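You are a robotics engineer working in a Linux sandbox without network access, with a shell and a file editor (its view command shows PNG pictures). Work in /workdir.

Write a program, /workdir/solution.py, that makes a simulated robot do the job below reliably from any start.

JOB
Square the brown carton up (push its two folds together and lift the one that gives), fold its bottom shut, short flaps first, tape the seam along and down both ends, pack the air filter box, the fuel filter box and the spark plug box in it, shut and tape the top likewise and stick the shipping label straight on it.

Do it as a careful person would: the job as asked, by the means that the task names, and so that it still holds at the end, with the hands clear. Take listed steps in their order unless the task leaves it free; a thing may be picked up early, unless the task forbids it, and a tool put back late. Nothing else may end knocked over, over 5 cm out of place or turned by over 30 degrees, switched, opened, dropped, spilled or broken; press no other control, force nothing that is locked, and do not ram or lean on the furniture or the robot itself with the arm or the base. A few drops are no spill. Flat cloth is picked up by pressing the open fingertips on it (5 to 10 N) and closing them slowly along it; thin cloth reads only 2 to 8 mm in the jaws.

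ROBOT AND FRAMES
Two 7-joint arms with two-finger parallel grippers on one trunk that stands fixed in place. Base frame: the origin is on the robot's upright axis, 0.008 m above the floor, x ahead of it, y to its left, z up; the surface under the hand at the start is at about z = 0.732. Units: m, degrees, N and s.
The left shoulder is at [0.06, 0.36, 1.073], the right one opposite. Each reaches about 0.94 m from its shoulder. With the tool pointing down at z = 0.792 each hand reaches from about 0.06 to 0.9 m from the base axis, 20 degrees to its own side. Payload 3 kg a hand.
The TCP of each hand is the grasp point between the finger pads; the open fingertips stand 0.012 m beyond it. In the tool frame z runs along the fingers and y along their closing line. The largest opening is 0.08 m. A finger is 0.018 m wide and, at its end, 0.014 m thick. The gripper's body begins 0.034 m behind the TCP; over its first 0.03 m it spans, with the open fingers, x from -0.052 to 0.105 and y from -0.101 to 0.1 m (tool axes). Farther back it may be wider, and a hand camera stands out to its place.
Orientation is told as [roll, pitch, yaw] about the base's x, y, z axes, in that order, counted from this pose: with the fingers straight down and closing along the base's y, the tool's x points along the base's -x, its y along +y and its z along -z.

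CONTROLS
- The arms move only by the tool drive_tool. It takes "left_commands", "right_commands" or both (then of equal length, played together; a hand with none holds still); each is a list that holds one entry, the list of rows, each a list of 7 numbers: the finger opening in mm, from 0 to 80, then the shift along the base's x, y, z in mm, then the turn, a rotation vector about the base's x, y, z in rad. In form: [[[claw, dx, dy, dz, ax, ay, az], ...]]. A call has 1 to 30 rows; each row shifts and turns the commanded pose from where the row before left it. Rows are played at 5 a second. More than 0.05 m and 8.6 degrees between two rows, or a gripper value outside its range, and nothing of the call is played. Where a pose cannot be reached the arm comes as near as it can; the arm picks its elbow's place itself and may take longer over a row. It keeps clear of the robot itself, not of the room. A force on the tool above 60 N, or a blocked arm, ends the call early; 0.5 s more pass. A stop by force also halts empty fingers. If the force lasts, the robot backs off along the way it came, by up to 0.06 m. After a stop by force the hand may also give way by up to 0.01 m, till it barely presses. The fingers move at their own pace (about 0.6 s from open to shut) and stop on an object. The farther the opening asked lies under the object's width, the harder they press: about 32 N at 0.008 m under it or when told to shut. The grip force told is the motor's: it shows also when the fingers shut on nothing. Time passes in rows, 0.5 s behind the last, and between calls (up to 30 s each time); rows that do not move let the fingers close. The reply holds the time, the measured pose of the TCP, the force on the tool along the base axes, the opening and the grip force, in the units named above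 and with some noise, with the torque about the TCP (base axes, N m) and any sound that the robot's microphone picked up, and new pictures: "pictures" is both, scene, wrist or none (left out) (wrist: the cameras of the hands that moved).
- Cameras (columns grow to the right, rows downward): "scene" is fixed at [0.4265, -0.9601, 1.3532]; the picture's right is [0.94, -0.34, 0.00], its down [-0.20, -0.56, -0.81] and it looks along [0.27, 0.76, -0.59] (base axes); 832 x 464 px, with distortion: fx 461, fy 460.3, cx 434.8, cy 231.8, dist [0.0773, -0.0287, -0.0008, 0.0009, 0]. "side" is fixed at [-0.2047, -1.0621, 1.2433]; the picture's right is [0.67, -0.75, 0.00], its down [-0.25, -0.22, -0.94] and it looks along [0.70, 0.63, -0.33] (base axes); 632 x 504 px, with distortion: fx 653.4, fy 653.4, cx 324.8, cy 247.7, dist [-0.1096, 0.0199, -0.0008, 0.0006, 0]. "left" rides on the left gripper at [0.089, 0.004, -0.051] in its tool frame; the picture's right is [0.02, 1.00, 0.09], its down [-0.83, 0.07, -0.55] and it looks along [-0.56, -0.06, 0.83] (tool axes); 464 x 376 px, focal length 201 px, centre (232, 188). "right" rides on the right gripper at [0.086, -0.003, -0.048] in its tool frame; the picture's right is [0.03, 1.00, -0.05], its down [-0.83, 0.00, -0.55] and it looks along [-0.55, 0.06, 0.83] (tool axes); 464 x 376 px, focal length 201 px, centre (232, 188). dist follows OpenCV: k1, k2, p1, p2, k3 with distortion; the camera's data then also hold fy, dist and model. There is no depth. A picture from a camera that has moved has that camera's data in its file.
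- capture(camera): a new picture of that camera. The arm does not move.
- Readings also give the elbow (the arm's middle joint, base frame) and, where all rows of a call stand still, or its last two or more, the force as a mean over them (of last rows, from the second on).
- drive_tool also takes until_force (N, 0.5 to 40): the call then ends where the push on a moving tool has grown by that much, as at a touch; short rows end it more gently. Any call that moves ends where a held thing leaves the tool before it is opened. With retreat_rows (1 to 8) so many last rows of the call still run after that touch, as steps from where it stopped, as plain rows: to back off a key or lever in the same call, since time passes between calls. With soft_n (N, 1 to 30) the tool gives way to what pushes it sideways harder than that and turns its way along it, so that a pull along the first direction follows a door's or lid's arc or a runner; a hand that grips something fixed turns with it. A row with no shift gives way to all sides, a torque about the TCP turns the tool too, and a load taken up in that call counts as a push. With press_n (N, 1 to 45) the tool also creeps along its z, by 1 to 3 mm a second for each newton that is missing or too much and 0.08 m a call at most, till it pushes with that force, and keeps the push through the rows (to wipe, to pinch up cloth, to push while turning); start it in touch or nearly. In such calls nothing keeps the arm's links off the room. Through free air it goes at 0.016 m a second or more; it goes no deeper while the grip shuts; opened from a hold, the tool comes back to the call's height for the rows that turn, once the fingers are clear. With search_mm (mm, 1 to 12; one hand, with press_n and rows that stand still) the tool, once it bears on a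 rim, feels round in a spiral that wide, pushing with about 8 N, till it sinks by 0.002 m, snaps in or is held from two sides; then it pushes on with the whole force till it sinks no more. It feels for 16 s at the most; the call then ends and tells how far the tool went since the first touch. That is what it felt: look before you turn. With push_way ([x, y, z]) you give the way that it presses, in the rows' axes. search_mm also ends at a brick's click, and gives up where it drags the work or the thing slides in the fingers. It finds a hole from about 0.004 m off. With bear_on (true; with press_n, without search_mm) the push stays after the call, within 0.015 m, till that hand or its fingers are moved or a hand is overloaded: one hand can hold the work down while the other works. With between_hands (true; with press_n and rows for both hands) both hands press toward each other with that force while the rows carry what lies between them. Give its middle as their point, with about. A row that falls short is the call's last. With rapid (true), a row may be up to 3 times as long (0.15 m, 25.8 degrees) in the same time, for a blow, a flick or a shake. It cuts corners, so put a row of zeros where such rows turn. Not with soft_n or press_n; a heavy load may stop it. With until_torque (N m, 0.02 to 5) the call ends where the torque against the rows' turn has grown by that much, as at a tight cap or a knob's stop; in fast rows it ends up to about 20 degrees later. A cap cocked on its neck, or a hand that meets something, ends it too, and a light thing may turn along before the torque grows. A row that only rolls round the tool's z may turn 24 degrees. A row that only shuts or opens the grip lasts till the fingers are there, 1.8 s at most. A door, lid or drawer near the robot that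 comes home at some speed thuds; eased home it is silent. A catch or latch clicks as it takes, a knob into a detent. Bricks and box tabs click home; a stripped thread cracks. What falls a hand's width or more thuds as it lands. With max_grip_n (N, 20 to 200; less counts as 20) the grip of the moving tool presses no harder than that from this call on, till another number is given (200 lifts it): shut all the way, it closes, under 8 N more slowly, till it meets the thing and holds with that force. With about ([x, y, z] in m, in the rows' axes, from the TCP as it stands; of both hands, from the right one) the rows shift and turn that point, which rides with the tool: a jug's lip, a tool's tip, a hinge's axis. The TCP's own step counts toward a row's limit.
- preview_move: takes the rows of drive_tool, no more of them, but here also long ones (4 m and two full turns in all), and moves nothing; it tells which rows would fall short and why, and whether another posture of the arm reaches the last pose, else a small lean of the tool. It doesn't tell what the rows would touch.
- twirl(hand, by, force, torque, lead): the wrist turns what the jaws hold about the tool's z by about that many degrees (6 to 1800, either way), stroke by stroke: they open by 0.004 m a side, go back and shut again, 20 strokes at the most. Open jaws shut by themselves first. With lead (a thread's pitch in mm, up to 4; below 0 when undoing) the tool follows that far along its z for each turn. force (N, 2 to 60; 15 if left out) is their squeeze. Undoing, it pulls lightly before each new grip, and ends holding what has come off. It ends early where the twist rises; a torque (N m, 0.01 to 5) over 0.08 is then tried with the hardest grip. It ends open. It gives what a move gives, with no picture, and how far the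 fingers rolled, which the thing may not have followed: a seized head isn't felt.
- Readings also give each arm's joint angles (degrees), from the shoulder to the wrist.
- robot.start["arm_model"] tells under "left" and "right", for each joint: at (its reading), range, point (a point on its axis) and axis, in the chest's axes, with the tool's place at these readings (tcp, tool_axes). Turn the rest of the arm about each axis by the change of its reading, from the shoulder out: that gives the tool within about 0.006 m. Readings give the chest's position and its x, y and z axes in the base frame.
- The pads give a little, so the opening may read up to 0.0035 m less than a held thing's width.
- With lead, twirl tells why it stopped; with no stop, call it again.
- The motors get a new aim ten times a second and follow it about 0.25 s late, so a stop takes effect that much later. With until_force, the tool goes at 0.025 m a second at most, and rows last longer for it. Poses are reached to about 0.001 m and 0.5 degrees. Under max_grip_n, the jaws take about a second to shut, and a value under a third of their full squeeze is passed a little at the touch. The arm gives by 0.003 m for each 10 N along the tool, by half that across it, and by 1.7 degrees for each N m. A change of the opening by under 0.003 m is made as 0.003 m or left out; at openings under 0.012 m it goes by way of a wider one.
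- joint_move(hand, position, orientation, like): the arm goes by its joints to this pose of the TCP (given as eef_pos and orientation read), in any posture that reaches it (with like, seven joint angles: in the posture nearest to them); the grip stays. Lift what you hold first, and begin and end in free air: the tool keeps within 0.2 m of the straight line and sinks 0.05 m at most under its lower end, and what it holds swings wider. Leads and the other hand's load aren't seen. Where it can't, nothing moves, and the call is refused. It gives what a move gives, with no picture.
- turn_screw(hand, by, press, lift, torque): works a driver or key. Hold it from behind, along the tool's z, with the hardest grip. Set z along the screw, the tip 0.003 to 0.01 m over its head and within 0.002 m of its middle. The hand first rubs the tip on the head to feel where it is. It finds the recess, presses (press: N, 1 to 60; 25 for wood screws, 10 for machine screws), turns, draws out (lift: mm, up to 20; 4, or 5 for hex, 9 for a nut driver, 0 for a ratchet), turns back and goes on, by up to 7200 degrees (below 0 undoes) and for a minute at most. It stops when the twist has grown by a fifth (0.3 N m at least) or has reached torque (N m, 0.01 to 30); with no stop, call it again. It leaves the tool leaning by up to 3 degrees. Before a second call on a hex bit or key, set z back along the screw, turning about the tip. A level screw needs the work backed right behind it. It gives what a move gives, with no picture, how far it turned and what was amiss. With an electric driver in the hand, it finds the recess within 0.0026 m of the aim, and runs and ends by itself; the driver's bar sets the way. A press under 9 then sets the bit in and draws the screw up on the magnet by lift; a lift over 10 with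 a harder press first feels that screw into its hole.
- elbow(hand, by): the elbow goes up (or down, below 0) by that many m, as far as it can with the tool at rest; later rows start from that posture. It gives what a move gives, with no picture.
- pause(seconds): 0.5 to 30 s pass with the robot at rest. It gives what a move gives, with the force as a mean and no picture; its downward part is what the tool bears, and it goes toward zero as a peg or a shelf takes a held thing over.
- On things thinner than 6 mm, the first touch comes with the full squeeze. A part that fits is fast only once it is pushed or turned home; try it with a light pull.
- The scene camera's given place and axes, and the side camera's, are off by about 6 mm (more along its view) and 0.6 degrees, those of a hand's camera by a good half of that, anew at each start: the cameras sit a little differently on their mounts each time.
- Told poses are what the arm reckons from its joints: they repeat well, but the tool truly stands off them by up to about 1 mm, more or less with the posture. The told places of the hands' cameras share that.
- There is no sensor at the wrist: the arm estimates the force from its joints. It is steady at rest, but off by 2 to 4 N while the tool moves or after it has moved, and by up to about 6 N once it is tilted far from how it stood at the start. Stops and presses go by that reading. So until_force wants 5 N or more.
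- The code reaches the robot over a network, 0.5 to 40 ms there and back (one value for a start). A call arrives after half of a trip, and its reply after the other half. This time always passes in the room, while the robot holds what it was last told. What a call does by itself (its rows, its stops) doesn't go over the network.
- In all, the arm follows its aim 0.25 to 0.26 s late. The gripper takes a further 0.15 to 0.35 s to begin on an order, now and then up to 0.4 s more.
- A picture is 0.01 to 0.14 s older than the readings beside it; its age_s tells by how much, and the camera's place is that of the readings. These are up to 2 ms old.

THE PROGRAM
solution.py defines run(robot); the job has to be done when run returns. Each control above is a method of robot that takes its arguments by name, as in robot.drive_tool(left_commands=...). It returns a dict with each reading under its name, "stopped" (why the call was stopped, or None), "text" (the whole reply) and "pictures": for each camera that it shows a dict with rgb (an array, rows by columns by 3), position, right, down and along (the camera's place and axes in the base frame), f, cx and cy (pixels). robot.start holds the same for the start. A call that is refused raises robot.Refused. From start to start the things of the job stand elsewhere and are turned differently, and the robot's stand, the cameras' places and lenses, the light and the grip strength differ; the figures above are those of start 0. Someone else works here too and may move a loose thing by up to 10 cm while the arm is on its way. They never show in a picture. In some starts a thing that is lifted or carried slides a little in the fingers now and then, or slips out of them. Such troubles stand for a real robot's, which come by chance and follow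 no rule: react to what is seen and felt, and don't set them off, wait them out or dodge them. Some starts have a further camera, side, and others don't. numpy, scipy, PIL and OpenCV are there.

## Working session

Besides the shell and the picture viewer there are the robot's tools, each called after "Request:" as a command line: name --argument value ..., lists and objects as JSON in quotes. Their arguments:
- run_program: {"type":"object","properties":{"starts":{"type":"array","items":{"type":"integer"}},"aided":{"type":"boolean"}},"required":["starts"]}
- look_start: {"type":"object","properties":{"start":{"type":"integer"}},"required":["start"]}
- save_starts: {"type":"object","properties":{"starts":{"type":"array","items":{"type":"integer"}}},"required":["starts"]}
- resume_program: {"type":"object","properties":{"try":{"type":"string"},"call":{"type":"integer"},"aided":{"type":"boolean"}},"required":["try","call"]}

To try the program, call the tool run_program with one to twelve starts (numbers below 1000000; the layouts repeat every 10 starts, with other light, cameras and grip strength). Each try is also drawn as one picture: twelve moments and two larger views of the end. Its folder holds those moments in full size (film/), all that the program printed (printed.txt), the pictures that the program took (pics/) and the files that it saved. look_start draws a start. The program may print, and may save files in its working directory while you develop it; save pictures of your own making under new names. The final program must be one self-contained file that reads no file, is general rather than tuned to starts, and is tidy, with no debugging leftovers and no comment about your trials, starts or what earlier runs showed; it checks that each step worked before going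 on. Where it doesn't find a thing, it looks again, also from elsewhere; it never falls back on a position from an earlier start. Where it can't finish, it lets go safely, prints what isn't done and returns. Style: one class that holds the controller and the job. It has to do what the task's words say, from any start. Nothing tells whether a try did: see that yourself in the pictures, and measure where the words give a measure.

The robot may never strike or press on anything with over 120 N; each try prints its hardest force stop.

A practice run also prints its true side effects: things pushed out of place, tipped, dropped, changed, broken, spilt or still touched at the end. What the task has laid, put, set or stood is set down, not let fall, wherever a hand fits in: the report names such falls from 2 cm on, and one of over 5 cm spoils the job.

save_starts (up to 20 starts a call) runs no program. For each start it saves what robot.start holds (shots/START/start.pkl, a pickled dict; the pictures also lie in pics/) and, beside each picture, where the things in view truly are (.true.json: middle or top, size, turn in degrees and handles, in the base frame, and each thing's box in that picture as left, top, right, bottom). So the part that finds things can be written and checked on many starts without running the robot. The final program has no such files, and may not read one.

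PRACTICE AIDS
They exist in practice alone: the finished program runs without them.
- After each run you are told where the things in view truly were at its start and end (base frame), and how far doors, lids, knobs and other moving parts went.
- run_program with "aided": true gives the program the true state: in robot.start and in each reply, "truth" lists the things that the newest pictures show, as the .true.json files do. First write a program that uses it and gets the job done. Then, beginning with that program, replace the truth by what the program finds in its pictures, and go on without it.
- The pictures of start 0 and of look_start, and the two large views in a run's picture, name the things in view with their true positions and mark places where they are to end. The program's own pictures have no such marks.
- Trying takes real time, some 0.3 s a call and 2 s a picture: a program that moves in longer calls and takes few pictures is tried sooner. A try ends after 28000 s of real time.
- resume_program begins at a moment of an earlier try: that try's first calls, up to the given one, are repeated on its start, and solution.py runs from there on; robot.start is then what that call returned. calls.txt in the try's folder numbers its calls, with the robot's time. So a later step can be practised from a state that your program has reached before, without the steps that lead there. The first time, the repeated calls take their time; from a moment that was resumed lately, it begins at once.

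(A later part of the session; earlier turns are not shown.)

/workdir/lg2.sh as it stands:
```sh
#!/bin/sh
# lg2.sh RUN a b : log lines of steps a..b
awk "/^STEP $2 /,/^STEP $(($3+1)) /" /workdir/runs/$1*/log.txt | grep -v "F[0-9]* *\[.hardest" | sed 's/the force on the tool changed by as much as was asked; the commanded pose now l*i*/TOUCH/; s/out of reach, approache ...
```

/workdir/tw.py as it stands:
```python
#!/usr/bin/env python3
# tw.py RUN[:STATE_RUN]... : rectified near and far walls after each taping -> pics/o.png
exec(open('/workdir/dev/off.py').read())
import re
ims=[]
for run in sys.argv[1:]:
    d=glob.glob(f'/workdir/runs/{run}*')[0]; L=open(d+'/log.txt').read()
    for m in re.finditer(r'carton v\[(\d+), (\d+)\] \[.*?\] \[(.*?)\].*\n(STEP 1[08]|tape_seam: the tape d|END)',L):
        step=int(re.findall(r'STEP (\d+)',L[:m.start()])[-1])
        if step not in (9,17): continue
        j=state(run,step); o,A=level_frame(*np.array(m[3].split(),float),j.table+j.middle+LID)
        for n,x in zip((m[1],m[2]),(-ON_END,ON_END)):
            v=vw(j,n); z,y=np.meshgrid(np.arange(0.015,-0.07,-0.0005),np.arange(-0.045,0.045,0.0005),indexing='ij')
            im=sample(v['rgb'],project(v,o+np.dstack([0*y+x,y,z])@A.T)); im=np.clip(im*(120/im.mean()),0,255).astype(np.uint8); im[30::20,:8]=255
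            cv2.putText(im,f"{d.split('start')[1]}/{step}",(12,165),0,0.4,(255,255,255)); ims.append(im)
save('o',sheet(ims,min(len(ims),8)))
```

```bash
cd /workdir && sed -n 1,330p src/h_job.py
```

```text
    # ------------------------------------------------------------ the job

    def survey(self):
        views = self.balance_colours(self.overview())
        self.find_all(views)
        spot = next(self.free_places(np.array([0.6, -0.1, self.table]), 0.045))
        hand = 'left' if spot[1] > 0 else 'right'
        probes = [(hand, (TIP * Z, turn(Z, yaw) @ TOOL_DOWN, 15), 0) for yaw in range(-90, 90, 30)]
        probe = probes[self.grip_costs(probes, (spot, np.eye(3)), self.obstacles()).argmin()][1]
        self.travel(hand, [shifted(probe, spot + 0.03 * Z)])
        self.table = self.touch(hand, -0.06 * Z)[2] - TIP
        self.nudge(hand, 0.06 * Z)
        self.find('carton', views)
        self.calibrate_cameras()
        self.find_all(self.overview())

    def clear_work_area(self):
        for name in sorted(('gun', *GOODS), key=lambda name: self.handiness(name, self.frames[name])):
            if self.awkwardness(name, self.frames[name]) > 0.8:
                self.attempt(self.clear_away, name)

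    def make_room(self):
        self.choose_places()
        self.clear_work_area()

    def slide_carton(self):
        """Draws or pushes the flat carton to where both arms reach its folds."""
        work = squaring_work()
        presses = [(hand, pressing(x * X + 3 * CARD * Z, 90, lean, 80), abs(x - WIDTH / 2) * 5 + lean / 100)
                   for hand in HANDS for x in (0.035, WIDTH / 2, 0.115) for lean in (0, 20)]
        for _ in range(7):
            now, goal, force = self.frames['carton'], self.squaring_place, 8
            if apart(now, goal) < (0.03 if self.burden(now, *work)[0] < self.burden(goal, *work)[0] + 0.4 else 0.015):
                return
            if 'carton' in self.clinging:
                way, goal = self.next_push(goal)
                presses, force = box_pushes(FLAT_CARTON, way, 80), 0
                if self.grip_costs(presses, now, self.obstacles('carton')).min() > 1.5:
                    self.swept = np.vstack([self.swept, np.r_[within(now, presses[0][1])[0], 0.08]])
                    self.clear_work_area()
            if not self.drag('carton', goal, presses, force):
                self.make_room()

    def square_up(self):
        self.find('carton')
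        if self.forms['carton'][0] < 6 and apart(self.frames['carton'], self.squaring_place) > 0.03:
            self.make_room()
            self.slide_carton()
        angle = self.forms['carton'][0]
        paths = placed(self.frames['carton'], raising_paths(min(angle, 89)))
        outward = {hand: -SIDE[hand] * self.frames['carton'][1] @ X for hand in HANDS}
        self.travel_both({hand: [shifted(path[0], 0.008 * outward[hand] + 0.06 * Z)] + path for hand, path in paths.items()})
        self.move({hand: [shifted(path[0], 0.008 * outward[hand] + 0.008 * Z)] for hand, path in paths.items()})
        for hand in HANDS if angle < 6 else ['left']:
            lowest = min((self.aimed[hand][1] @ [x, 0, TIP])[2] for x in (-TIP_HALF, TIP_HALF))
            error = self.touch(hand, -0.025 * Z)[2] + lowest - self.table
            paths[hand] = [shifted(point, error * Z) for point in paths[hand]]
            self.nudge(hand, 0.005 * Z)
        self.move({hand: path[:3] for hand, path in paths.items()}, step=0.003, hold=1)
        self.move({hand: path[2:] for hand, path in paths.items()}, step=0.014, hold=1)
        self.move({'left': [shifted(paths['left'][-1], out * outward['left'] + up * Z) for out, up in ((0.015, 0.015), (0.06, 0.16), (0.2, 0.24))]})
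        beyond = [at_lifted_fold(a, 0, 0.006 * sin(a)) for a in (*range(95, 131, 5), 133)]
        self.move(placed(self.frames['carton'], {'right': beyond}), step=0.02)
        self.call('pause', seconds=30)
        self.move(placed(self.frames['carton'], {'right': [at_lifted_fold(a, 0, 0.004) for a in (*range(130, 94, -5), 92)]}), step=0.02, hold=1)
        self.nudge('right', 0.06 * Z, step=0.01)
        self.note('carton', self.frames['carton'], [88])
        self.find('carton')
        if abs(self.forms['carton'][0] - 90) > 7:
            raise RuntimeError('the carton has not stayed square')

    def clamp_carton(self, axis, half, begin, rolls, height, goal, end):
        """Clamps the carton between the hands at a point, rolls them from one angle to another, and sets that point down in a goal frame."""
        frame = self.frames['carton']
        start = placed(frame, clamping_paths(axis, half, [(begin, rolls[0], gap) for gap in (0.03, 0.012, -0.008)]))
        turning = joined(*[placed(blend(frame, goal, share), clamping_paths(axis, half, [
            ((begin + (end - begin) * share) * LEVEL + height * Z, np.interp(share, (0, 1), rolls), -0.008)])) for share in np.linspace(0, 1, 21)])
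        finish = placed(goal, clamping_paths(axis, half, [(end + 0.0005 * Z, rolls[1], gap) for gap in (-0.008, 0.012, 0.03)]))
        self.travel_both(joined(start, turning, finish))
        free = {hand: self.force(hand) for hand in HANDS}
        self.move(start, step=0.006, hold=2)
        if sum((free[hand] - self.force(hand)) @ frame[1] @ axis * SIDE[hand] for hand in HANDS) < 10:
            raise RuntimeError('the hands do not feel the carton between them')
        self.move(turning, step=0.014)
        self.move(finish, step=0.007)

    def stand_on_flaps(self):
        """Stands the tube up with its bottom flaps on top."""
        if not self.middle:
            angle = self.forms['carton'][0]
            goal = within(self.work_place, (0 * X, turn(Z, -QUARTER_TURN)))
            self.clamp_carton(X, ON_END, WIDTH / 2 * cos(angle) * X + ON_SIDE * Z, (20, -70), 0.17, goal, ON_FLAPS * Z)
            self.middle = ON_FLAPS
            self.note('carton', goal, [angle, 0, 0, 0, 0])
        self.find('carton')

    def carry_carton(self, goal, angle):
        """Takes the carton by its long flaps to a place, and sets its walls to an angle on the way."""
        frame, (now, *flaps) = self.frames['carton'], self.forms['carton']
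        skew = WIDTH / 2 * (cos(now) - cos(angle))

        def pinch(share, rise, opening):
            paths = pinching_paths(self.middle, flaps[::2], rise, opening)
            return placed(blend(frame, goal, share), {hand: [shifted(path[0], -SIDE[hand] * skew * share * X)] for hand, path in paths.items()})

        carrying = joined(*[pinch(share, 0.003, 0) for share in np.linspace(0, 1, 20)])
        self.travel_both(joined(pinch(0, 0.04, 40), carrying))
        if self.move(pinch(0, 0, 40), until_force=8):
            raise RuntimeError('a finger came down on a flap')
        self.move(pinch(0, 0, 0), hold=2, max_grip_n=20)
        if min(map(self.gap, HANDS)) < 0.001:
            raise RuntimeError('the fingers missed a flap')
        self.move(carrying, hold=2)
        for rise, opening in ((0, 0), (0, 40), (0.04, 40)):
            self.move(pinch(1, rise, opening), hold=1)
        self.note('carton', goal, [angle, *flaps])
        self.find('carton')

    def shift_carton(self, goal):
        point = max(self.middle, 0.08) * Z
        self.clamp_carton(-Y, ON_SIDE, point, (0, 0), point[2] + 0.008, goal, point)
        self.note('carton', goal)
        self.find('carton')

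    def bring_carton(self, goal):
        """Sees to it that the standing carton is at a place: by its long flaps while they are open, or else by its walls."""
        for _ in range(4):
            if apart(self.frames['carton'], goal) < 0.025:
                return
            if max(self.forms['carton'][1::2]) < 20:
                self.carry_carton(goal, self.forms['carton'][0])
            else:
                self.shift_carton(goal)

    def turn_lengthwise(self):
        """Turns the tube to its place and trues its corners."""
        for _ in range(4):
            if apart(self.frames['carton'], self.work_place) > 0.012 or abs(self.forms['carton'][0] - 90) > 1.2:
                self.carry_carton(self.work_place, 90)

    def work_flaps(self, make_paths, *legs, dwell=0):
        """Takes both hands to the first stage of some work on two flaps and through its legs, resting before the last."""
        paths = [placed(self.frames['carton'], make_paths(self.middle, stages)) for stages in legs]
        self.travel_both(joined(*paths))
        for leg in paths[:-1]:
            if self.move(leg, until_force=24):
                raise RuntimeError('a flap does not give')
        self.call('pause', seconds=dwell)
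        self.move(paths[-1], step=0.012, slack=0.03)

    def spread_long_flaps(self):
        """Bends the long flaps outward, so that the hands get in between them."""
        self.bring_carton(self.work_place)
        angle, *flaps = self.forms['carton']
        if max(flaps[::2]) > -35:
            inside = -0.014 - FLAP * sin(max(*flaps[::2], 0))
            self.work_flaps(long_flap_paths, [(inside, 0.095, 20), (inside, 0.05, 20)] + [pulling_out(a) for a in range(0, 91, 10)],
                            [pulling_out(a) for a in range(80, 29, -10)] + [(0.03, 0.13, 20)], dwell=20)
            self.note('carton', self.frames['carton'], [angle, -50, flaps[1], -50, flaps[3]])
            self.find('carton')
            if max(self.forms['carton'][1::2]) > -35:
                raise RuntimeError('a long flap has not stayed out')

    def fold_short_flaps(self):
        """Bends the short flaps far enough in for them to spring back to level."""
        self.spread_long_flaps()
        angle, *flaps = self.forms['carton']
        first = min(*flaps[1::2], 60)
        fold = [(a, np.interp(a, (0, 90), (0.05, 0.03)), 0) for a in np.linspace(first, 155, 17)]
        self.work_flaps(short_flap_paths, [(first, 0.1, 0.01), (first, 0.05, 0.01)] + fold,
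                        [(a, 0.03, 0) for a in range(145, 69, -10)] + [(20, 0.1, 0)], dwell=30)
        self.note('carton', self.frames['carton'], [angle, flaps[0], 90, flaps[2], 90])
        self.find('carton')
        if min(self.forms['carton'][2::2]) < 78:
            raise RuntimeError('a short flap has not stayed down')

    def fold_long_flaps(self):
        self.bring_carton(self.work_place)
        angle, *flaps = self.forms['carton']
        fold = [pushing_in(a) for a in np.linspace(min(flaps[::2]) - 12, 98, 16)]
        self.work_flaps(long_flap_paths, [(fold[0][0] + 0.03, 0.09, 45), (fold[0][0] + 0.02, *fold[0][1:])] + fold,
                        [pushing_in(a) for a in range(90, 29, -10)] + [(0.05, 0.12, 30)], dwell=25)
        self.note('carton', self.frames['carton'], [angle, 50, 90, 50, 90])
        self.find('carton')
        if min(self.forms['carton'][1::2]) < 38:
            raise RuntimeError('a long flap has not stayed in')

    def view_carton(self, hand, eye, target, body=None):
        """A view whose places are told from the middle of the lid."""
        origin, axes = shifted(self.frames['carton'], (self.middle + LID) * Z)
        return self.view_from(hand, origin + axes @ eye, origin + axes @ target, None if body is None else axes @ body)

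    def gun_path(self, *stages):
        """A stage's twist about the fingers presses the roller on: the gun stays as it is, while the arm or the jaws give."""
        def point(x, rise, slope, twist=0):
            return within(within(gun_at(self.middle, x, rise, slope), self.held['right'][1]), (0 * X, turn(Z, twist), 0))

        return placed(self.frames['carton'], {'right': [point(*stage) for stage in stages]})

    def lid_path(self, *stages):
        return placed(self.frames['carton'], {'left': [on_lid(self.middle, *stage) for stage in stages]})

    def fetch_gun(self):
        self.clear_away('gun')
        self.bring_carton(self.work_place)
        self.gun_rest = self.frames['gun']
        self.take('gun', lambda: self.best_grip('gun', lambda hand, grip, reluctance: np.inf if reluctance else 0))
        self.travel('right', self.gun_path((0.15, 0.075, 90), (0.15, -0.05, 96), (-0.05, 0, 40), (-0.122, -0.045, 40))['right'])
        self.find('carton', [self.view_carton('left', eye, -0.06 * Z) for eye in ((-0.12, 0.2, 0.16), (-0.24, 0.02, 0.15))])
        if apart(self.frames['carton'], self.work_place) > 0.035:
            raise RuntimeError('the carton has been moved')
        self.check_gun_grip(self.view_carton('left', (-0.1, 0.01, 0.2), (0.15, 0, 0.11), Z))

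    def press_roller(self, *stage):
        """Aims the gun at a stage, and returns how far the arm gives at the roller, in the carton's axes."""
        self.move(self.gun_path(stage), step=0.004, swing=1.5, hold=1)
        reached, aimed = (within(within(pose, inverse(self.held['right'][1])), (GUN_ROLLER, np.eye(3)))[0]
                          for pose in (self.pose('right'), self.aimed['right']))
        return (reached - aimed) @ self.frames['carton'][1]

    def press_on_end(self, x, rise, slope):
        """Twists the roller against an end wall till the tape is heard and the arm has given a little more. Returns the twist."""
        self.heard, since = '', []
        for twist in np.sign(x) * np.r_[1:5, 6:27:2]:
            give = np.sign(x) * self.press_roller(x, rise, slope, twist)[0]
            if 'rip' in self.heard:
                since.append(give)
                if give > since[0] + 0.0015 or len(since) > 2:
                    break
        if not since:
            self.press_roller(1.2 * x, rise, slope)
            raise RuntimeError('the tape has not taken hold')
        return twist

    def press_on_lid(self, x):
        """Lowers the roller till it bears on the lid, which tells how far the gun has slid in the fingers."""
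        for rise in ROLLER_RADIUS - np.arange(-0.005, 0.02, 0.003):
            give = self.press_roller(x, rise, 90)[2]
            if give > 0.002:
                self.held['right'] = 'gun', shifted(self.held['right'][1], (ROLLER_RADIUS - rise - give) * X)
                return
        raise RuntimeError('the roller has not met the lid')

    def lay_tape(self):
        """Draws tape up the far end, along the seam and down the near end, while the left hand holds the flaps down."""
        self.travel('left', self.lid_path((-0.08, 0, 0.05))['left'])
        self.move(self.lid_path((-0.08, 0, -0.0127)), step=0.008, hold=1)
        self.note('carton', self.frames['carton'], [self.forms['carton'][0], 90, 90, 90, 90])
        self.confirm_carton()
        self.tape_far_end()
        self.press_on_lid(0.101)
        down = ROLLER_RADIUS - 0.004
        self.move(self.gun_path((0.099, down, 90), (0.07, down, 96), (0.017, down, 96)), step=0.005)
        self.move(self.lid_path((-0.08, 0, 0.04), (-0.08, 0.2, 0.05)), step=0.015)
        self.move(self.gun_path(*np.linspace((0.017, down, 96), (-0.053, down - 0.003, 40), 25)))
        self.travel('left', self.lid_path((0.04, 0.17, 0.055, 26))['left'])
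        self.move(self.lid_path((0.04, 0.05, 0.025, 26)))
        self.move(self.lid_path((0.04, 0.05, -0.011, 26)), step=0.005, hold=1)
        self.move(self.gun_path((-0.117, down - 0.003, 40)), step=0.004)
        self.tape_near_end()
        self.move(self.lid_path((0.04, 0.05, 0.04, 26), (0, 0.25, 0.06, 26)), step=0.02)

    def tape_far_end(self):
        """Rolls up the far end and lifts the roller over its edge."""
        self.move(self.gun_path((0.152, 0.025, 90), (0.147, -TAPE_END, 85)))
        twist = self.press_on_end(TAPE_REACH, -TAPE_END, 85)
        self.move(self.gun_path((TAPE_REACH, -0.002, 85, twist)), step=0.005)
        self.move(self.gun_path((TAPE_REACH, 0.006, 85, 2), (TAPE_REACH, 0.02, 86), (TAPE_REACH - 0.008, 0.025, 88), (0.101, 0.025, 90)),
                  step=0.005, swing=3)

    def tape_near_end(self):
        """Goes round the near edge, rolls down that end and tips the gun there till its blade cuts the tape."""
        x = 0.002 - TAPE_REACH
        self.move(self.gun_path((x - 0.004, 0.009, 40), (x - 0.013, 0.005, 40), (x - 0.013, -0.006, 40)), step=0.004)
        twist = self.press_on_end(x, -0.011, 40)
        self.move(self.gun_path((x, 0.004 - TAPE_END, 40, twist)), step=0.004)
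        for slope in range(48, 73, 6):
            if not self.heard.endswith('snap'):
                self.move(self.gun_path((x, 0.003 - TAPE_END, slope)), swing=2, hold=2)
        self.move(self.gun_path((x - 0.036, -0.045, 60)), step=0.005, swing=4)

    def lay_gun_down(self, frame):
        if self.held:
            self.put('right', frame)
        else:
            self.find('gun')
        for _ in range(3):
            if self.stances['gun'] or self.handiness('gun', self.frames['gun']) > IMPOSSIBLE:
                self.park('gun')
            if apart(self.frames['gun'], frame) > 0.03:
                self.relocate('gun', frame)

    def tape_shows(self):
        """Whether the long flaps lie shut and a strip stands out from the card along the seam and down both ends."""
        views = [self.view_carton(hand, (-0.2 * SIDE[hand], 0, 0.11), -0.08 * SIDE[hand] * X) for hand in HANDS]
        self.find('carton', views)
        origin, axes = shifted(self.frames['carton'], (self.middle + LID) * Z)
        for line in [np.linspace(-0.1 * X, 0.1 * X, 21)] + [np.linspace((x, 0, -0.012), (x, 0, -0.04), 8) for x in (-ON_END, ON_END)]:
            points, shows = origin + (line[:, None] + np.outer((-0.04, -0.01, 0.01, 0.04), Y)) @ axes.T, False
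            for view in views if line[0, 2] == 0 else [views[int(line[0, 0] > 0)]]:
                tone = sample(cv2.blur(view['tones'], (5, 3)), project(view, points))
                shows |= np.linalg.norm(tone[:, [1, 2]] - tone[:, [0, 3]], axis=-1).min(1) > 0.05
            if shows.mean() < 0.7:
                return False
        return min(self.forms['carton'][1::2]) > 80

    def tape_seam(self):
        self.attempt(self.fetch_gun)
        self.lay_tape()
        self.attempt(self.lay_gun_down, self.gun_rest)
        if not self.tape_shows():
            raise RuntimeError('the tape does not lie as it should')

    def turn_over(self):
        self.find('carton')
        if self.middle == ON_FLAPS:
            self.bring_carton(self.work_place)
        angle = self.forms['carton'][0]
        for stance, (begin, roll, height, end), middle, form in (
                (ON_FLAPS, (ON_FLAPS * Z, 45, 0.185, ON_END * Z), ON_END, [angle, 90, 90, 90, 90]),
                (ON_END, (ON_END * Z - 0.035 * X, 62, 0.16, (LID + 0.035) * Z), LID, [180 - angle, 0, 0, 0, 0])):
            if self.middle == stance:
                self.clamp_carton(-Y, ON_SIDE, begin, (roll, roll - 90), height, self.work_place, end)
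                self.middle = middle
                self.note('carton', self.work_place, form)
                self.find('carton')

    def in_carton_frame(self, name):
        return (corners(self.boxes[name][0]) - self.frames['carton'][0]) @ self.frames['carton'][1]
```

```bash
cd /workdir && cat src/d_control.py
```

```text
class CartonPacker:
    """The controller and the job. A step that fails raises RuntimeError."""

    def __init__(self, robot):
        self.robot = robot
        self.reading = robot.start
        self.heard = ''
        self.aimed = {hand: (*self.pose(hand), 80) for hand in HANDS}
        self.mount = {hand: within(inverse(self.pose(hand)), camera_pose(robot.start['pictures'][hand])) for hand in HANDS}
        self.camera_error = {hand: np.zeros(6) for hand in HANDS}
        self.balance = {}
        self.held = {}
        self.table = 0.74
        self.table_edges = []
        self.frames, self.boxes, self.homes = {}, {}, {}
        self.forms = {'carton': [FLAT_ANGLE], 'gun': [], 'feeder': [], 'label': [], 'board': [], **{name: [1] for name in GOODS}}
        self.stances = dict.fromkeys(self.forms, 0)
        self.middle = 0
        self.flaws = []
        self.clinging = set()
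        self.squaring_place = self.work_place = self.gun_rest = self.swept = None

    # ------------------------------------------------------------ readings

    def call(self, control, **arguments):
        try:
            reply = getattr(self.robot, control)(**arguments)
        except self.robot.Refused as refusal:
            raise RuntimeError(f'{control} was refused: {refusal}') from None
        if 'left_eef_pos' in reply:
            self.reading = reply
        self.heard += ' '.join(line for line in reply['text'].splitlines() if 'heard' in line)
        return reply

    def pose(self, hand):
        turned = Rotation.from_euler('xyz', self.reading[hand + '_orientation'], degrees=True)
        return np.array(self.reading[hand + '_eef_pos']), turned.as_matrix() @ TOOL_DOWN

    def joints(self, hand):
        return np.radians(self.reading[hand + '_joint angles'])

    def force(self, hand):
        return np.array(self.reading[hand + '_ft_force'])

    def squeeze(self, hand):
        return self.reading[hand + '_grasp_force']

    def gap(self, hand):
        return self.reading[hand + '_finger_gap']

    # ------------------------------------------------------------ motion

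    def move(self, paths, step=0.04, swing=8.0, hold=0, slack=0.014, **options):
        """Takes the hands through their waypoints together. Returns whether a guard stopped them."""
        rows = {hand: [] for hand in paths}
        aimed = dict(self.aimed)
        for i in range(max(map(len, paths.values()))):
            goals = {hand: path[min(i, len(path) - 1)] for hand, path in paths.items()}
            legs = {hand: (goal[0] - aimed[hand][0], rotvec(goal[1] @ aimed[hand][1].T)) for hand, goal in goals.items()}
            count = int(np.ceil(max(max(np.linalg.norm(shift) / step, np.degrees(np.linalg.norm(spin)) / swing, 1)
                                    for shift, spin in legs.values()) - 1e-6))
            for hand, (shift, spin) in legs.items():
                aimed[hand] = (*goals[hand], aimed[hand][2])[:3]
                rows[hand] += [np.r_[aimed[hand][2], shift * 1000 / count, spin / count].tolist()] * count
        for hand in paths:
            rows[hand] += [[float(aimed[hand][2])] + [0.0] * 6] * hold
        self.aimed = aimed
        for first in range(0, len(rows[hand]), 30):
            reply = self.call('drive_tool', **{h + '_commands': [rows[h][first:first + 30]] for h in paths}, **options)
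            why = reply['stopped']
            for hand in HANDS:
                if why or hand + ' hand out of reach' in reply['text']:
                    self.aimed = {**self.aimed, hand: (*self.pose(hand), aimed[hand][2])}
            if why and 'left the tool' in why or not self.still_holds():
                self.lose_load()
                raise RuntimeError('it slipped out of the fingers')
            if why and 'until_force' in options and 'limit' not in why:
                return True
            if why:
                raise RuntimeError(why.split(' (the readings')[0])
        for hand in paths:
            if apart(self.aimed[hand], aimed[hand]) > slack:
                raise RuntimeError(f'the {hand} hand fell short of its aim')
        return False

    def still_holds(self):
        """Whether the fingers feel what they were holding; a grip that reads slack is read once more."""
        if any(self.squeeze(hand) < 0.4 for hand in self.held):
            self.call('pause', seconds=1)
        return all(self.squeeze(hand) >= 0.4 for hand in self.held)

    def lose_load(self):
        """What was held is taken to lie under the hand until it is found again."""
        for hand, (name, grip) in self.held.items():
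            self.note(name, self.resting(name, place_of(within(self.pose(hand), inverse(grip)))))
        self.held = {}

    def nudge(self, hand, by, **options):
        return self.move({hand: [shifted(self.aimed[hand], by)]}, **options)

    def grip(self, hand, opening, force=200):
        self.move({hand: [opened(self.aimed[hand], opening)]}, hold=2, max_grip_n=force)

    def obstacles(self, *left_out):
        return [box for name, boxes in self.boxes.items() if name not in left_out for box in boxes]

    def arm(self, hand, joints):
        """The spheres of an arm with what it holds, for each row of joints. The gun is given room to sag in the fingers."""
        load = ()
        if hand in self.held:
            name, grip = self.held[hand]
            load = np.vstack([filled(within(inverse(grip), box)) for box in self.model(name, self.forms[name])[2]])
            if name == 'gun':
                load = np.vstack([load, placed_spheres((0 * X, turn(grip[1][1], 11)), load)])
        return arm_spheres(hand, joints, self.aimed[hand][2], load)

    def arm_now(self, hand):
        return self.arm(hand, self.joints(hand)[None])[0]

    def route(self, hand, path):
        """The lowest way to the start of a path that is clear, or else the clearest, and its distance from the other arm."""
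        now, other = self.joints(hand), self.arm_now(OTHER[hand])
        obstacles = self.obstacles(*[name for name, _ in self.held.values()])
        wound = (now[6] - np.clip(now[6], JOINT_LOW[6] + 0.6, JOINT_HIGH[6] - 0.6)) * (hand not in self.held)
        start = within(self.aimed[hand], (0 * X, joint_turn(SIDE[hand] * wound, 2), self.aimed[hand][2]))

        def way(leave, arrive):
            up, over = raised(hand, start, leave), raised(hand, path[0], arrive)
            begin = now if leave <= self.aimed[hand][0][2] else first_posture(hand, [up], now, other, 10)
            joints = np.linspace(begin, first_posture(hand, [over] + path, now, other), 25)
            spheres, (places, axes) = self.arm(hand, joints), arm_frames(hand, joints)[1]
            if hand in self.held:
                sag = (np.linspace(up[0], over[0], 25) - places) * Z
                places, spheres[..., :3] = places + sag, spheres[..., :3] + sag[:, None]
            distance = separation(np.vstack([*spheres, spheres[-1] + np.r_[path[0][0] - over[0], 0]]), other)
            room = min(clearance(spheres, obstacles), (spheres[..., 2] - spheres[..., 3]).min() - self.table + 0.01)
            return min(room, 0.025) + min(distance, 0.025), distance, up, list(zip(places, axes))[3:-1:3] + [over], joints[-1]

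        levels, ways = self.table + np.r_[0, np.arange(0.12, 0.5, 0.04)], []
        for level in levels:
            ways.append(way(level, level))
            if ways[-1][0] == 0.05:
                break
        top = np.argmax([merit for merit, *_ in ways])
        lower = (way(*ends) for low in levels[:top] for ends in ((levels[top], low), (low, levels[top])) if hand in self.held)
        return next((choice for choice in lower if choice[0] >= ways[top][0]), ways[top])[1:]

    def travel(self, hand, path, beside=False):
        """Goes through free air to the start of a path. The other arm makes way, unless it is at work."""
        path = [(*path[i], self.aimed[hand][2])[:3] for i in np.unique(np.linspace(0, len(path) - 1, 5).astype(int))]
        distance, up, across, posture = self.route(hand, path)
        joints, strain = easiest(hand, path)
        ahead = self.arm(hand, joints[np.isfinite(strain)]).reshape(-1, 4)
        for aside in () if beside or OTHER[hand] in self.held else (0.42, 0.7):
            if distance < 0.05 or len(ahead) and separation(ahead, self.arm_now(OTHER[hand])) < 0.05:
                self.retire(OTHER[hand], aside)
                distance, up, across, posture = self.route(hand, path)
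        if up[0][2] > self.aimed[hand][0][2] + 0.001:
            self.move({hand: [up]}, slack=0.06)
        if hand in self.held or apart(up, across[-1]) < 0.05 or not self.swing_to(hand, across[-1], posture):
            if distance < 0:
                raise RuntimeError('the arms are in each other\'s way')
            between = [within_reach(hand, pose) for pose in across[:-1] if apart(up, across[-1]) > 0.05]
            self.move({hand: between + across[-1:]}, step=0.025, slack=0.04)
        if apart(self.aimed[hand], path[0]) > 0.0001 or self.aimed[hand][2] != path[0][2]:
            self.move({hand: [opened(self.aimed[hand], path[0][2]), path[0]]})

    def swing_to(self, hand, pose, posture):
        angles = Rotation.from_matrix(pose[1] @ TOOL_DOWN).as_euler('xyz', degrees=True)
        try:
            reply = self.call('joint_move', hand=hand, position=pose[0].tolist(), orientation=angles.tolist(),
                              like=np.degrees(posture).tolist())
        except RuntimeError:
            return False
        self.aimed[hand] = opened(self.pose(hand) if reply['stopped'] else pose, self.aimed[hand][2])
        if reply['stopped']:
            raise RuntimeError(reply['stopped'])
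        return True

    def travel_both(self, paths):
        self.travel('left', paths['left'])
        self.travel('right', paths['right'], beside=True)
        self.confirm_carton()

    def retire(self, hand, aside=0.42):
        self.travel(hand, [(np.array([0.45, aside * SIDE[hand], 1.04]), TOOL_DOWN, 80)], beside=True)
```

```bash
cd /workdir && sed -n 330,510p src/h_job.py
```

```text
        return (corners(self.boxes[name][0]) - self.frames['carton'][0]) @ self.frames['carton'][1]

    def packing_path(self, name, hand, grip):
        under = self.boxes['air filter box'][0][2][2] * 2 if name == 'fuel filter box' else 0.005
        facing = (PACKING_OFFSET - abs(grip[0][0])) * X, turn(Z, 180 * (grip[1][0, 0] < 0))
        return [within(within(self.frames['carton'], pose), within(facing, opened(grip, self.aimed[hand][2])))
                for pose in packing_poses(name, hand, 2 * CARD + under)]

    def stowed(self, name):
        """Whether a box lies in the carton, under its rim, clear of the short flaps' swing and of the next box's place."""
        x, _, z = self.in_carton_frame(name).T
        depth = LID + SHORT_CREASE - z
        return (self.in_carton(self.frames[name][0]) and depth.min() > 0 and np.hypot(END_WALL - np.abs(x), depth).min() > FLAP - 0.012
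                and (name != 'spark plug box' or x.max() < -0.028))

    def spread_fingers(self, hand, path):
        """Makes room at the end of a path into the carton by opening the empty fingers there."""
        if not self.move({hand: [opened(point, 0) for point in path]}, step=0.01, until_force=9):
            self.move({hand: [opened(path[-1], opening) for opening in (*range(14, 71, 7), 50)]})
        self.move({hand: [opened(path[1], 50), opened(path[0], 80)]}, step=0.015)

    def pack(self, name):
        def bias(hand, grip, _):
            fits = abs(grip[1][2, 2] + cos(PACKING_LEAN)) < 0.01
            return easiest(hand, self.packing_path(name, hand, grip))[1].max() if fits else np.inf

        self.find('carton')
        self.find(name)
        if self.stowed(name) and self.handiness(name, self.frames[name]) > IMPOSSIBLE:
            return
        if self.stances[name] or not self.in_carton(self.frames[name][0]):
            self.park(name, 1.5)
        self.bring_carton(self.work_place)
        hand = self.take(name, lambda: self.best_grip(name, bias))
        grip = self.held[hand][1]
        self.travel(hand, self.packing_path(name, hand, grip))
        self.find('carton', [self.picture(hand)])
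        path = self.packing_path(name, hand, grip)
        self.travel(hand, path)
        if self.move({hand: path}, step=0.01, swing=3, until_force=9) and apart(self.aimed[hand], path[-1]) > 0.012:
            raise RuntimeError(f'the {name} met something on its way in')
        self.let_go(hand, 2000 * self.boxes[name][0][2][1] + 11)
        self.note(name, self.resting(name, place_of(within(self.aimed[hand], inverse(grip)))))
        self.move({hand: [opened(shifted(point, 0.025 * Z), self.aimed[hand][2]) for point in path[:0:-1]]}, step=0.01, swing=4)
        self.move({hand: [opened(path[0], 80)]})
        self.find(name, [self.picture(hand)])
        if name == 'spark plug box' and -0.032 < self.in_carton_frame(name)[:, 0].max() < -0.009:
            self.spread_fingers(hand, self.packing_path('air filter box', hand, grip))
            self.find(name, [self.picture(hand)])
        if not self.stowed(name):
            raise RuntimeError(f'the {name} does not lie well in the carton')

    def label_place(self):
        return within(self.frames['carton'], LABEL_PLACE)

    def clear_feeder(self):
        """Sets the shut carton aside if it stands where a hand has to go under the label."""
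        def gap(place):
            return clearance(filled(within(self.frames['feeder'], PEELING_ROOM)),
                             [within(level_frame(*place, self.table), block((LENGTH, WIDTH, 2 * LID)))])

        self.find('feeder')
        for _ in range(4):
            now = place_of(self.frames['carton'])
            if gap(now) < 0.015:
                goal = self.best_place_for(labelling_work(), [now + y * Y for y in np.arange(-0.2, 0.21, 0.04)],
                                           lambda place: np.linalg.norm((place - now) / (0.5, 0.5, 30)) + (max(0.04 - gap(place), 0) / 0.015) ** 2)
                self.shift_carton(goal)

    def peel_label(self):
        """Takes the label off its feeder by its free end."""
        def cost(choice):
            hand, way = choice
            return max(self.grip_costs([(hand, point, 0) for point in path], frame, self.obstacles(name)).max() for name, frame, path in (
                ('feeder', self.frames['feeder'], peeling_path(way)), ('carton', self.label_place(), laying_path(way)))) - 0.15 * way * SIDE[hand]

        for _ in range(4):
            hand, way = min(itertools.product(HANDS, (1, -1)), key=cost)
            top = self.frames['feeder'][0] + FEEDER[2] * Z
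            self.find('feeder', [self.view_from(hand, top + 0.2 * Z - 0.08 * X, top)])
            planned = self.frames['feeder']
            self.travel(hand, [within(planned, point) for point in peeling_path(way)])
            self.find('feeder', [self.picture(hand)])
            if apart(planned, self.frames['feeder']) < 0.008:
                break
        path = [within(self.frames['feeder'], point) for point in peeling_path(way)]
        if self.move({hand: path[:3]}, until_force=10):
            raise RuntimeError('the fingers met the feeder')
        self.grip(hand, 0, 20)
        self.move({hand: path[3:]}, step=0.006)
        if self.fit('feeder', [self.picture(hand)], place_of(self.frames['feeder']))[0] > 0.7:
            raise RuntimeError('the label is still on its feeder')
        self.held[hand] = 'label', label_grip(0.01 - LABEL[0] / 2, 0, 32, 0, way)

    def pinning_pose(self, hand, place):
        """The pose on the label's far end that leaves the other arm the most room to draw back."""
        pins = pinning_grips(hand)
        holder = arm_spheres(OTHER[hand], self.joints(OTHER[hand])[None])[0, :-4]
        holder = np.vstack([holder, holder - np.r_[0.08 * place[1][:, 0], 0]])
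        joints = easiest(hand, [within(place, pin) for _, pin, _ in pins])[0]
        near = np.maximum(0.08 - separation(arm_spheres(hand, joints)[:, :-4], holder), 0)
        return within(place, pins[np.argmin(self.grip_costs(pins, place, self.obstacles('carton')) + (near / 0.04) ** 2)][1])

    def stick_label(self):
        """Lays the label on the lid, where the other hand pins it while the fingers are peeled off its glue."""
        for hand, (_, grip) in list(self.held.items()):
            other, laying = OTHER[hand], laying_path(np.sign(grip[1][1, 0]))
            self.travel(hand, [within(self.label_place(), point) for point in laying])
            self.find('carton', [self.view_carton(other, (0, -0.22 * SIDE[hand], 0.2), 0 * X)])
            place = self.label_place()
            self.move({hand: [within(place, point) for point in laying]}, step=0.005)
            pin = self.pinning_pose(other, place)
            over = shifted(pin, 0.045 * Z)
            self.travel(other, [shifted(over, 0.1 * SIDE[other] * Y), over, pin])
            self.move({other: [over]})
            self.move({other: [shifted(pin, -0.004 * Z)]}, step=0.004, hold=1)
            self.let_go(hand, 16)
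            self.nudge(hand, place[1] @ [-0.06, 0, 0], step=0.003)
            self.nudge(hand, place[1] @ [-0.08, 0, 0.05], step=0.01, slack=0.1)
            self.move({other: [over]}, step=0.005)
        self.note('label', self.label_place())

    def press_label(self):
        hand = 'left' if self.frames['label'][0][1] > 0 else 'right'
        self.retire(OTHER[hand])
        presses = [within(self.frames['label'], (x * X + (TIP + rise) * Z, TOOL_DOWN, 36)) for x in (0.04, 0, -0.04) for rise in (0.04, -0.007, 0.02)]
        self.travel(hand, presses)
        for i in range(0, len(presses), 3):
            self.move({hand: presses[i:i + 2]}, step=0.006, hold=3)
            self.move({hand: presses[i + 2:i + 3]}, step=0.006)
        views = [self.view_carton(hand, (0, 0.03 * SIDE[hand], 0.24), 0 * X)]
        self.find('carton', views)
        if not self.locate('label', views) or not self.in_carton(self.frames['label'][0]):
            raise RuntimeError('the label does not show on the lid')
        if abs(wrap(place_of(self.frames['label'])[2] - place_of(self.frames['carton'])[2])) > 8:
            self.flaws.append('sticking the label on straight')

    def tidy_up(self):
        self.lay_gun_down(self.homes['gun'])
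        for hand in HANDS:
            self.retire(hand)

    def steps(self):
        return [('finding the things', self.survey),
                ('making room', self.make_room),
                ('drawing the carton near', self.slide_carton),
                ('checking the cameras', self.calibrate_cameras),
                ('squaring the carton up', self.square_up),
                ('standing it bottom up', self.stand_on_flaps),
                ('turning it lengthwise', self.turn_lengthwise),
                ('folding the short bottom flaps', self.fold_short_flaps),
                ('folding the long bottom flaps', self.fold_long_flaps),
                ('taping the bottom', self.tape_seam),
                ('turning the carton over', self.turn_over),
                ('opening its top', self.spread_long_flaps),
                *[('packing the ' + name, self.pack, name) for name in GOODS],
                ('folding the short top flaps', self.fold_short_flaps),
                ('folding the long top flaps', self.fold_long_flaps),
                ('taping the top', self.tape_seam),
                ('making way to the label', self.clear_feeder),
                ('peeling the label off', self.peel_label),
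                ('sticking it on', self.stick_label),
                ('pressing it down', self.press_label),
                ('putting the tape gun back', self.tidy_up)]

    def run(self):
        steps = self.steps()
        for i, (_, *step) in enumerate(steps):
            try:
                self.attempt(*step)
            except RuntimeError:
                self.flaws += [name for name, *_ in steps[i:]]
                break
        print('Not done: ' + ', '.join(self.flaws) if self.flaws else 'The carton is packed, taped and labelled.')


def run(robot):
    CartonPacker(robot).run()
```

```bash
cd /workdir && W=200 ./lg2.sh 123_start121 15 17 | head -80; ./tw.py 123_start12{0,1,2,3,4,5,6,7,8,9}
```

```text
STEP 15 folding the short top flaps (call 462, t 963, cpu 38)
 [469] confirm 0.84 3
 [480] carton v[478, 480] [0.92] [ 0.655 -0.122 -10.198] [ 91.6 -52.7 89.9 -52.4 90. ] true th 88.1 at [ 0.3 -0.9 52.3] yaw -0.1 tilt 0.1 flaps [-52, 89, -52, 95]
STEP 16 folding the long top flaps (call 480, t 1032, cpu 38)
 [484] confirm 0.84 1
 [491] carton v[489, 491] [0.83] [ 0.655 -0.122 -10.632] [92.2 55.7 88.7 54.1 90. ] true th 88.1 at [ 0.8 -0.3 52.3] yaw 0.1 tilt 0.0 flaps [53, 89, 53, 95]
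STEP 17 taping the top (call 491, t 1080, cpu 39)
 [497] gun v[495, 497] [0.97] [ 0.587 -0.762 13.557] [] true at [ 0.9 -1. 29.4] yaw 0.4
 [499] gun v[499] [1.0] [ 0.589 -0.761 13.591] [] true at [-1.4 -1.7 29.4] yaw 0.4
 [507] gun v[507] [0.99] [ 0.589 -0.761 13.538] [] true at [-1.6 -1.9 29.4] yaw 0.5
 [519] carton v[517, 519] [0.87] [ 0.654 -0.122 -10.576] [91.6 54.2 87.7 53.6 90. ] true th 88.1 at [ 1.5 -0.4 52.3] yaw 0.0 tilt 0.0 flaps [53, 89, 53, 95]
 [521] grip v[521] [0.94, 0.94, 0.94, 0.95, 0.93, 0.93, 0.94, 0.95, 0.94, 0.93, 0.94, 0.94, 0.45, 0.47, 0.45, 0.52] [-0.1 0. -0.2] 0.1
 [526] confirm 0.89 4
 [534] drive_tool F24 ['heard: snap']
 [552] drive_tool F37 []
 [553] drive_tool F48 []
 [557] drive_tool F4 ['heard: snap']
 [563] gun v[563] [0.96] [ 0.588 -0.76 12.27 ] [] true at [-2. -1.5 29.4] yaw 0.7
 [568] carton v[565, 568] [0.83] [ 0.655 -0.123 -10.986] [92. 89.5 90. 86.5 90. ] true th 88.1 at [ 0.7 0.3 52.4] yaw 0.3 tilt 0.0 flaps [90, 95, 91, 103]
tape_seam: the tape does not lie as it should
 [576] gun v[574, 576] [0.95] [ 0.586 -0.761 12.351] [] true at [ 0.2 -0.9 29.4] yaw 0.6
 [578] gun v[578] [1.0] [ 0.588 -0.76 12.357] [] true at [-2.2 -1.4 29.4] yaw 0.6
 [586] gun v[586] [0.97] [ 0.587 -0.76 12.041] [] true at [-1.2 -1.9 29.4] yaw 1.0
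 [598] carton v[596, 598] [0.95] [ 0.654 -0.122 -10.507] [91.5 88.1 90. 88. 90. ] true th 88.1 at [ 1.8 -0.7 52.4] yaw -0.2 tilt 0.0 flaps [90, 95, 91, 103]
 [600] grip v[600] [0.92, 0.92, 0.92, 0.92, 0.93, 0.93, 0.53, 0.92, 0.92, 0.92, 0.93, 0.92, 0.48, 0.49, 0.49, 0.48] [0.2 0. 0.4] 0.1
 [604] confirm 0.86 4
 [612] drive_tool F27 ['heard: snap']
 [625] drive_tool F54 []
 [626] drive_tool F5 stopped in row 4 (right hand): the force on the tool passed its limit at 65 N (the readings are from after the []
tape_seam: stopped in row 4 (right hand): the force on the tool passed its limit at 65 N
 [630] drive_tool F6 ['heard: snap']
 [637] gun v[637] [0.99] [ 0.579 -0.759 11.325] [] true at [-1.5 -2. 29.4] yaw 0.7
 [641] gun v[639, 641] [0.97] [ 0.577 -0.76 11.443] [] true at [ 1. -1.1 29.4] yaw 0.6
 [643] gun v[643] [1.0] [ 0.579 -0.758 11.351] [] true at [-1.3 -2.4 29.4] yaw 0.6
 [651] gun v[651] [0.99] [ 0.579 -0.759 11.28 ] [] true at [-1.4 -2.2 29.4] yaw 0.7
 [663] carton v[661, 663] [0.94] [ 0.665 -0.121 -9.016] [91.3 87.7 90. 84.9 90. ] true th 88.2 at [ 1.3 -0.6 52.3] yaw -0.2 tilt 0.0 flaps [90, 94, 91, 100]
 [665] grip v[665] [0.9, 0.89, 0.9, 0.9, 0.91, 0.92, 0.47, 0.92, 0.91, 0.93, 0.9, 0.91, 0.47, 0.47, 0.47, 0.47] [ 0.6 0. -0.6] 0.0
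 [669] confirm 0.88 4
 [676] drive_tool F28 ['heard: snap']
tape_seam: the tape has not taken hold
 [700] drive_tool F20 ['heard: snap']
 [709] gun v[709] [0.96] [ 0.57 -0.759 10.295] [] true at [-1.1 -1.7 29.4] yaw 0.7
 [713] gun v[711, 713] [0.98] [ 0.568 -0.76 10.587] [] true at [ 0.8 -1.2 29.4] yaw 0.4
 [715] gun v[715] [0.96] [ 0.57 -0.759 10.39 ] [] true at [-1.8 -1.8 29.4] yaw 0.6
 [723] gun v[723] [0.97] [ 0.57 -0.759 10.262] [] true at [-1.5 -2. 29.4] yaw 0.7
 [735] carton v[733, 735] [0.95] [ 0.667 -0.12 -8.834] [91.2 87.5 90. 85.4 90. ] true th 88.3 at [ 1.3 -0.9 52.3] yaw -0.2 tilt 0.0 flaps [90, 93, 91, 99]
 [737] grip v[737] [0.88, 0.88, 0.92, 0.92, 0.91, 0.47, 0.45, 0.91, 0.93, 0.93, 0.93, 0.93, 0.66, 0.47, 0.04, 0.49] [ 3.6 0. -0.9] -0.0
 [741] confirm 0.91 4
 [750] drive_tool F2 ['heard: snap, rip, rip']
 [762] drive_tool F19 ['heard: snap']
 [772] gun v[772] [0.99] [ 0.563 -0.76 10.034] [] true at [-2.2 -1.3 29.4] yaw 1.0
 [777] carton v[774, 777] [0.82] [ 0.667 -0.122 -9.096] [91.7 89. 90. 88.3 90. ] true th 88.3 at [ 0.7 0.4 52.3] yaw 0.1 tilt 0.0 flaps [90, 93, 91, 98]
tape_seam: the tape does not lie as it should
 [779] drive_tool F3 ['right hand OOR: row 4 (row 4: the arm is stretched; short by 0.008 m and 0.0 degrees)']
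RuntimeError: the tape does not lie as it should
```

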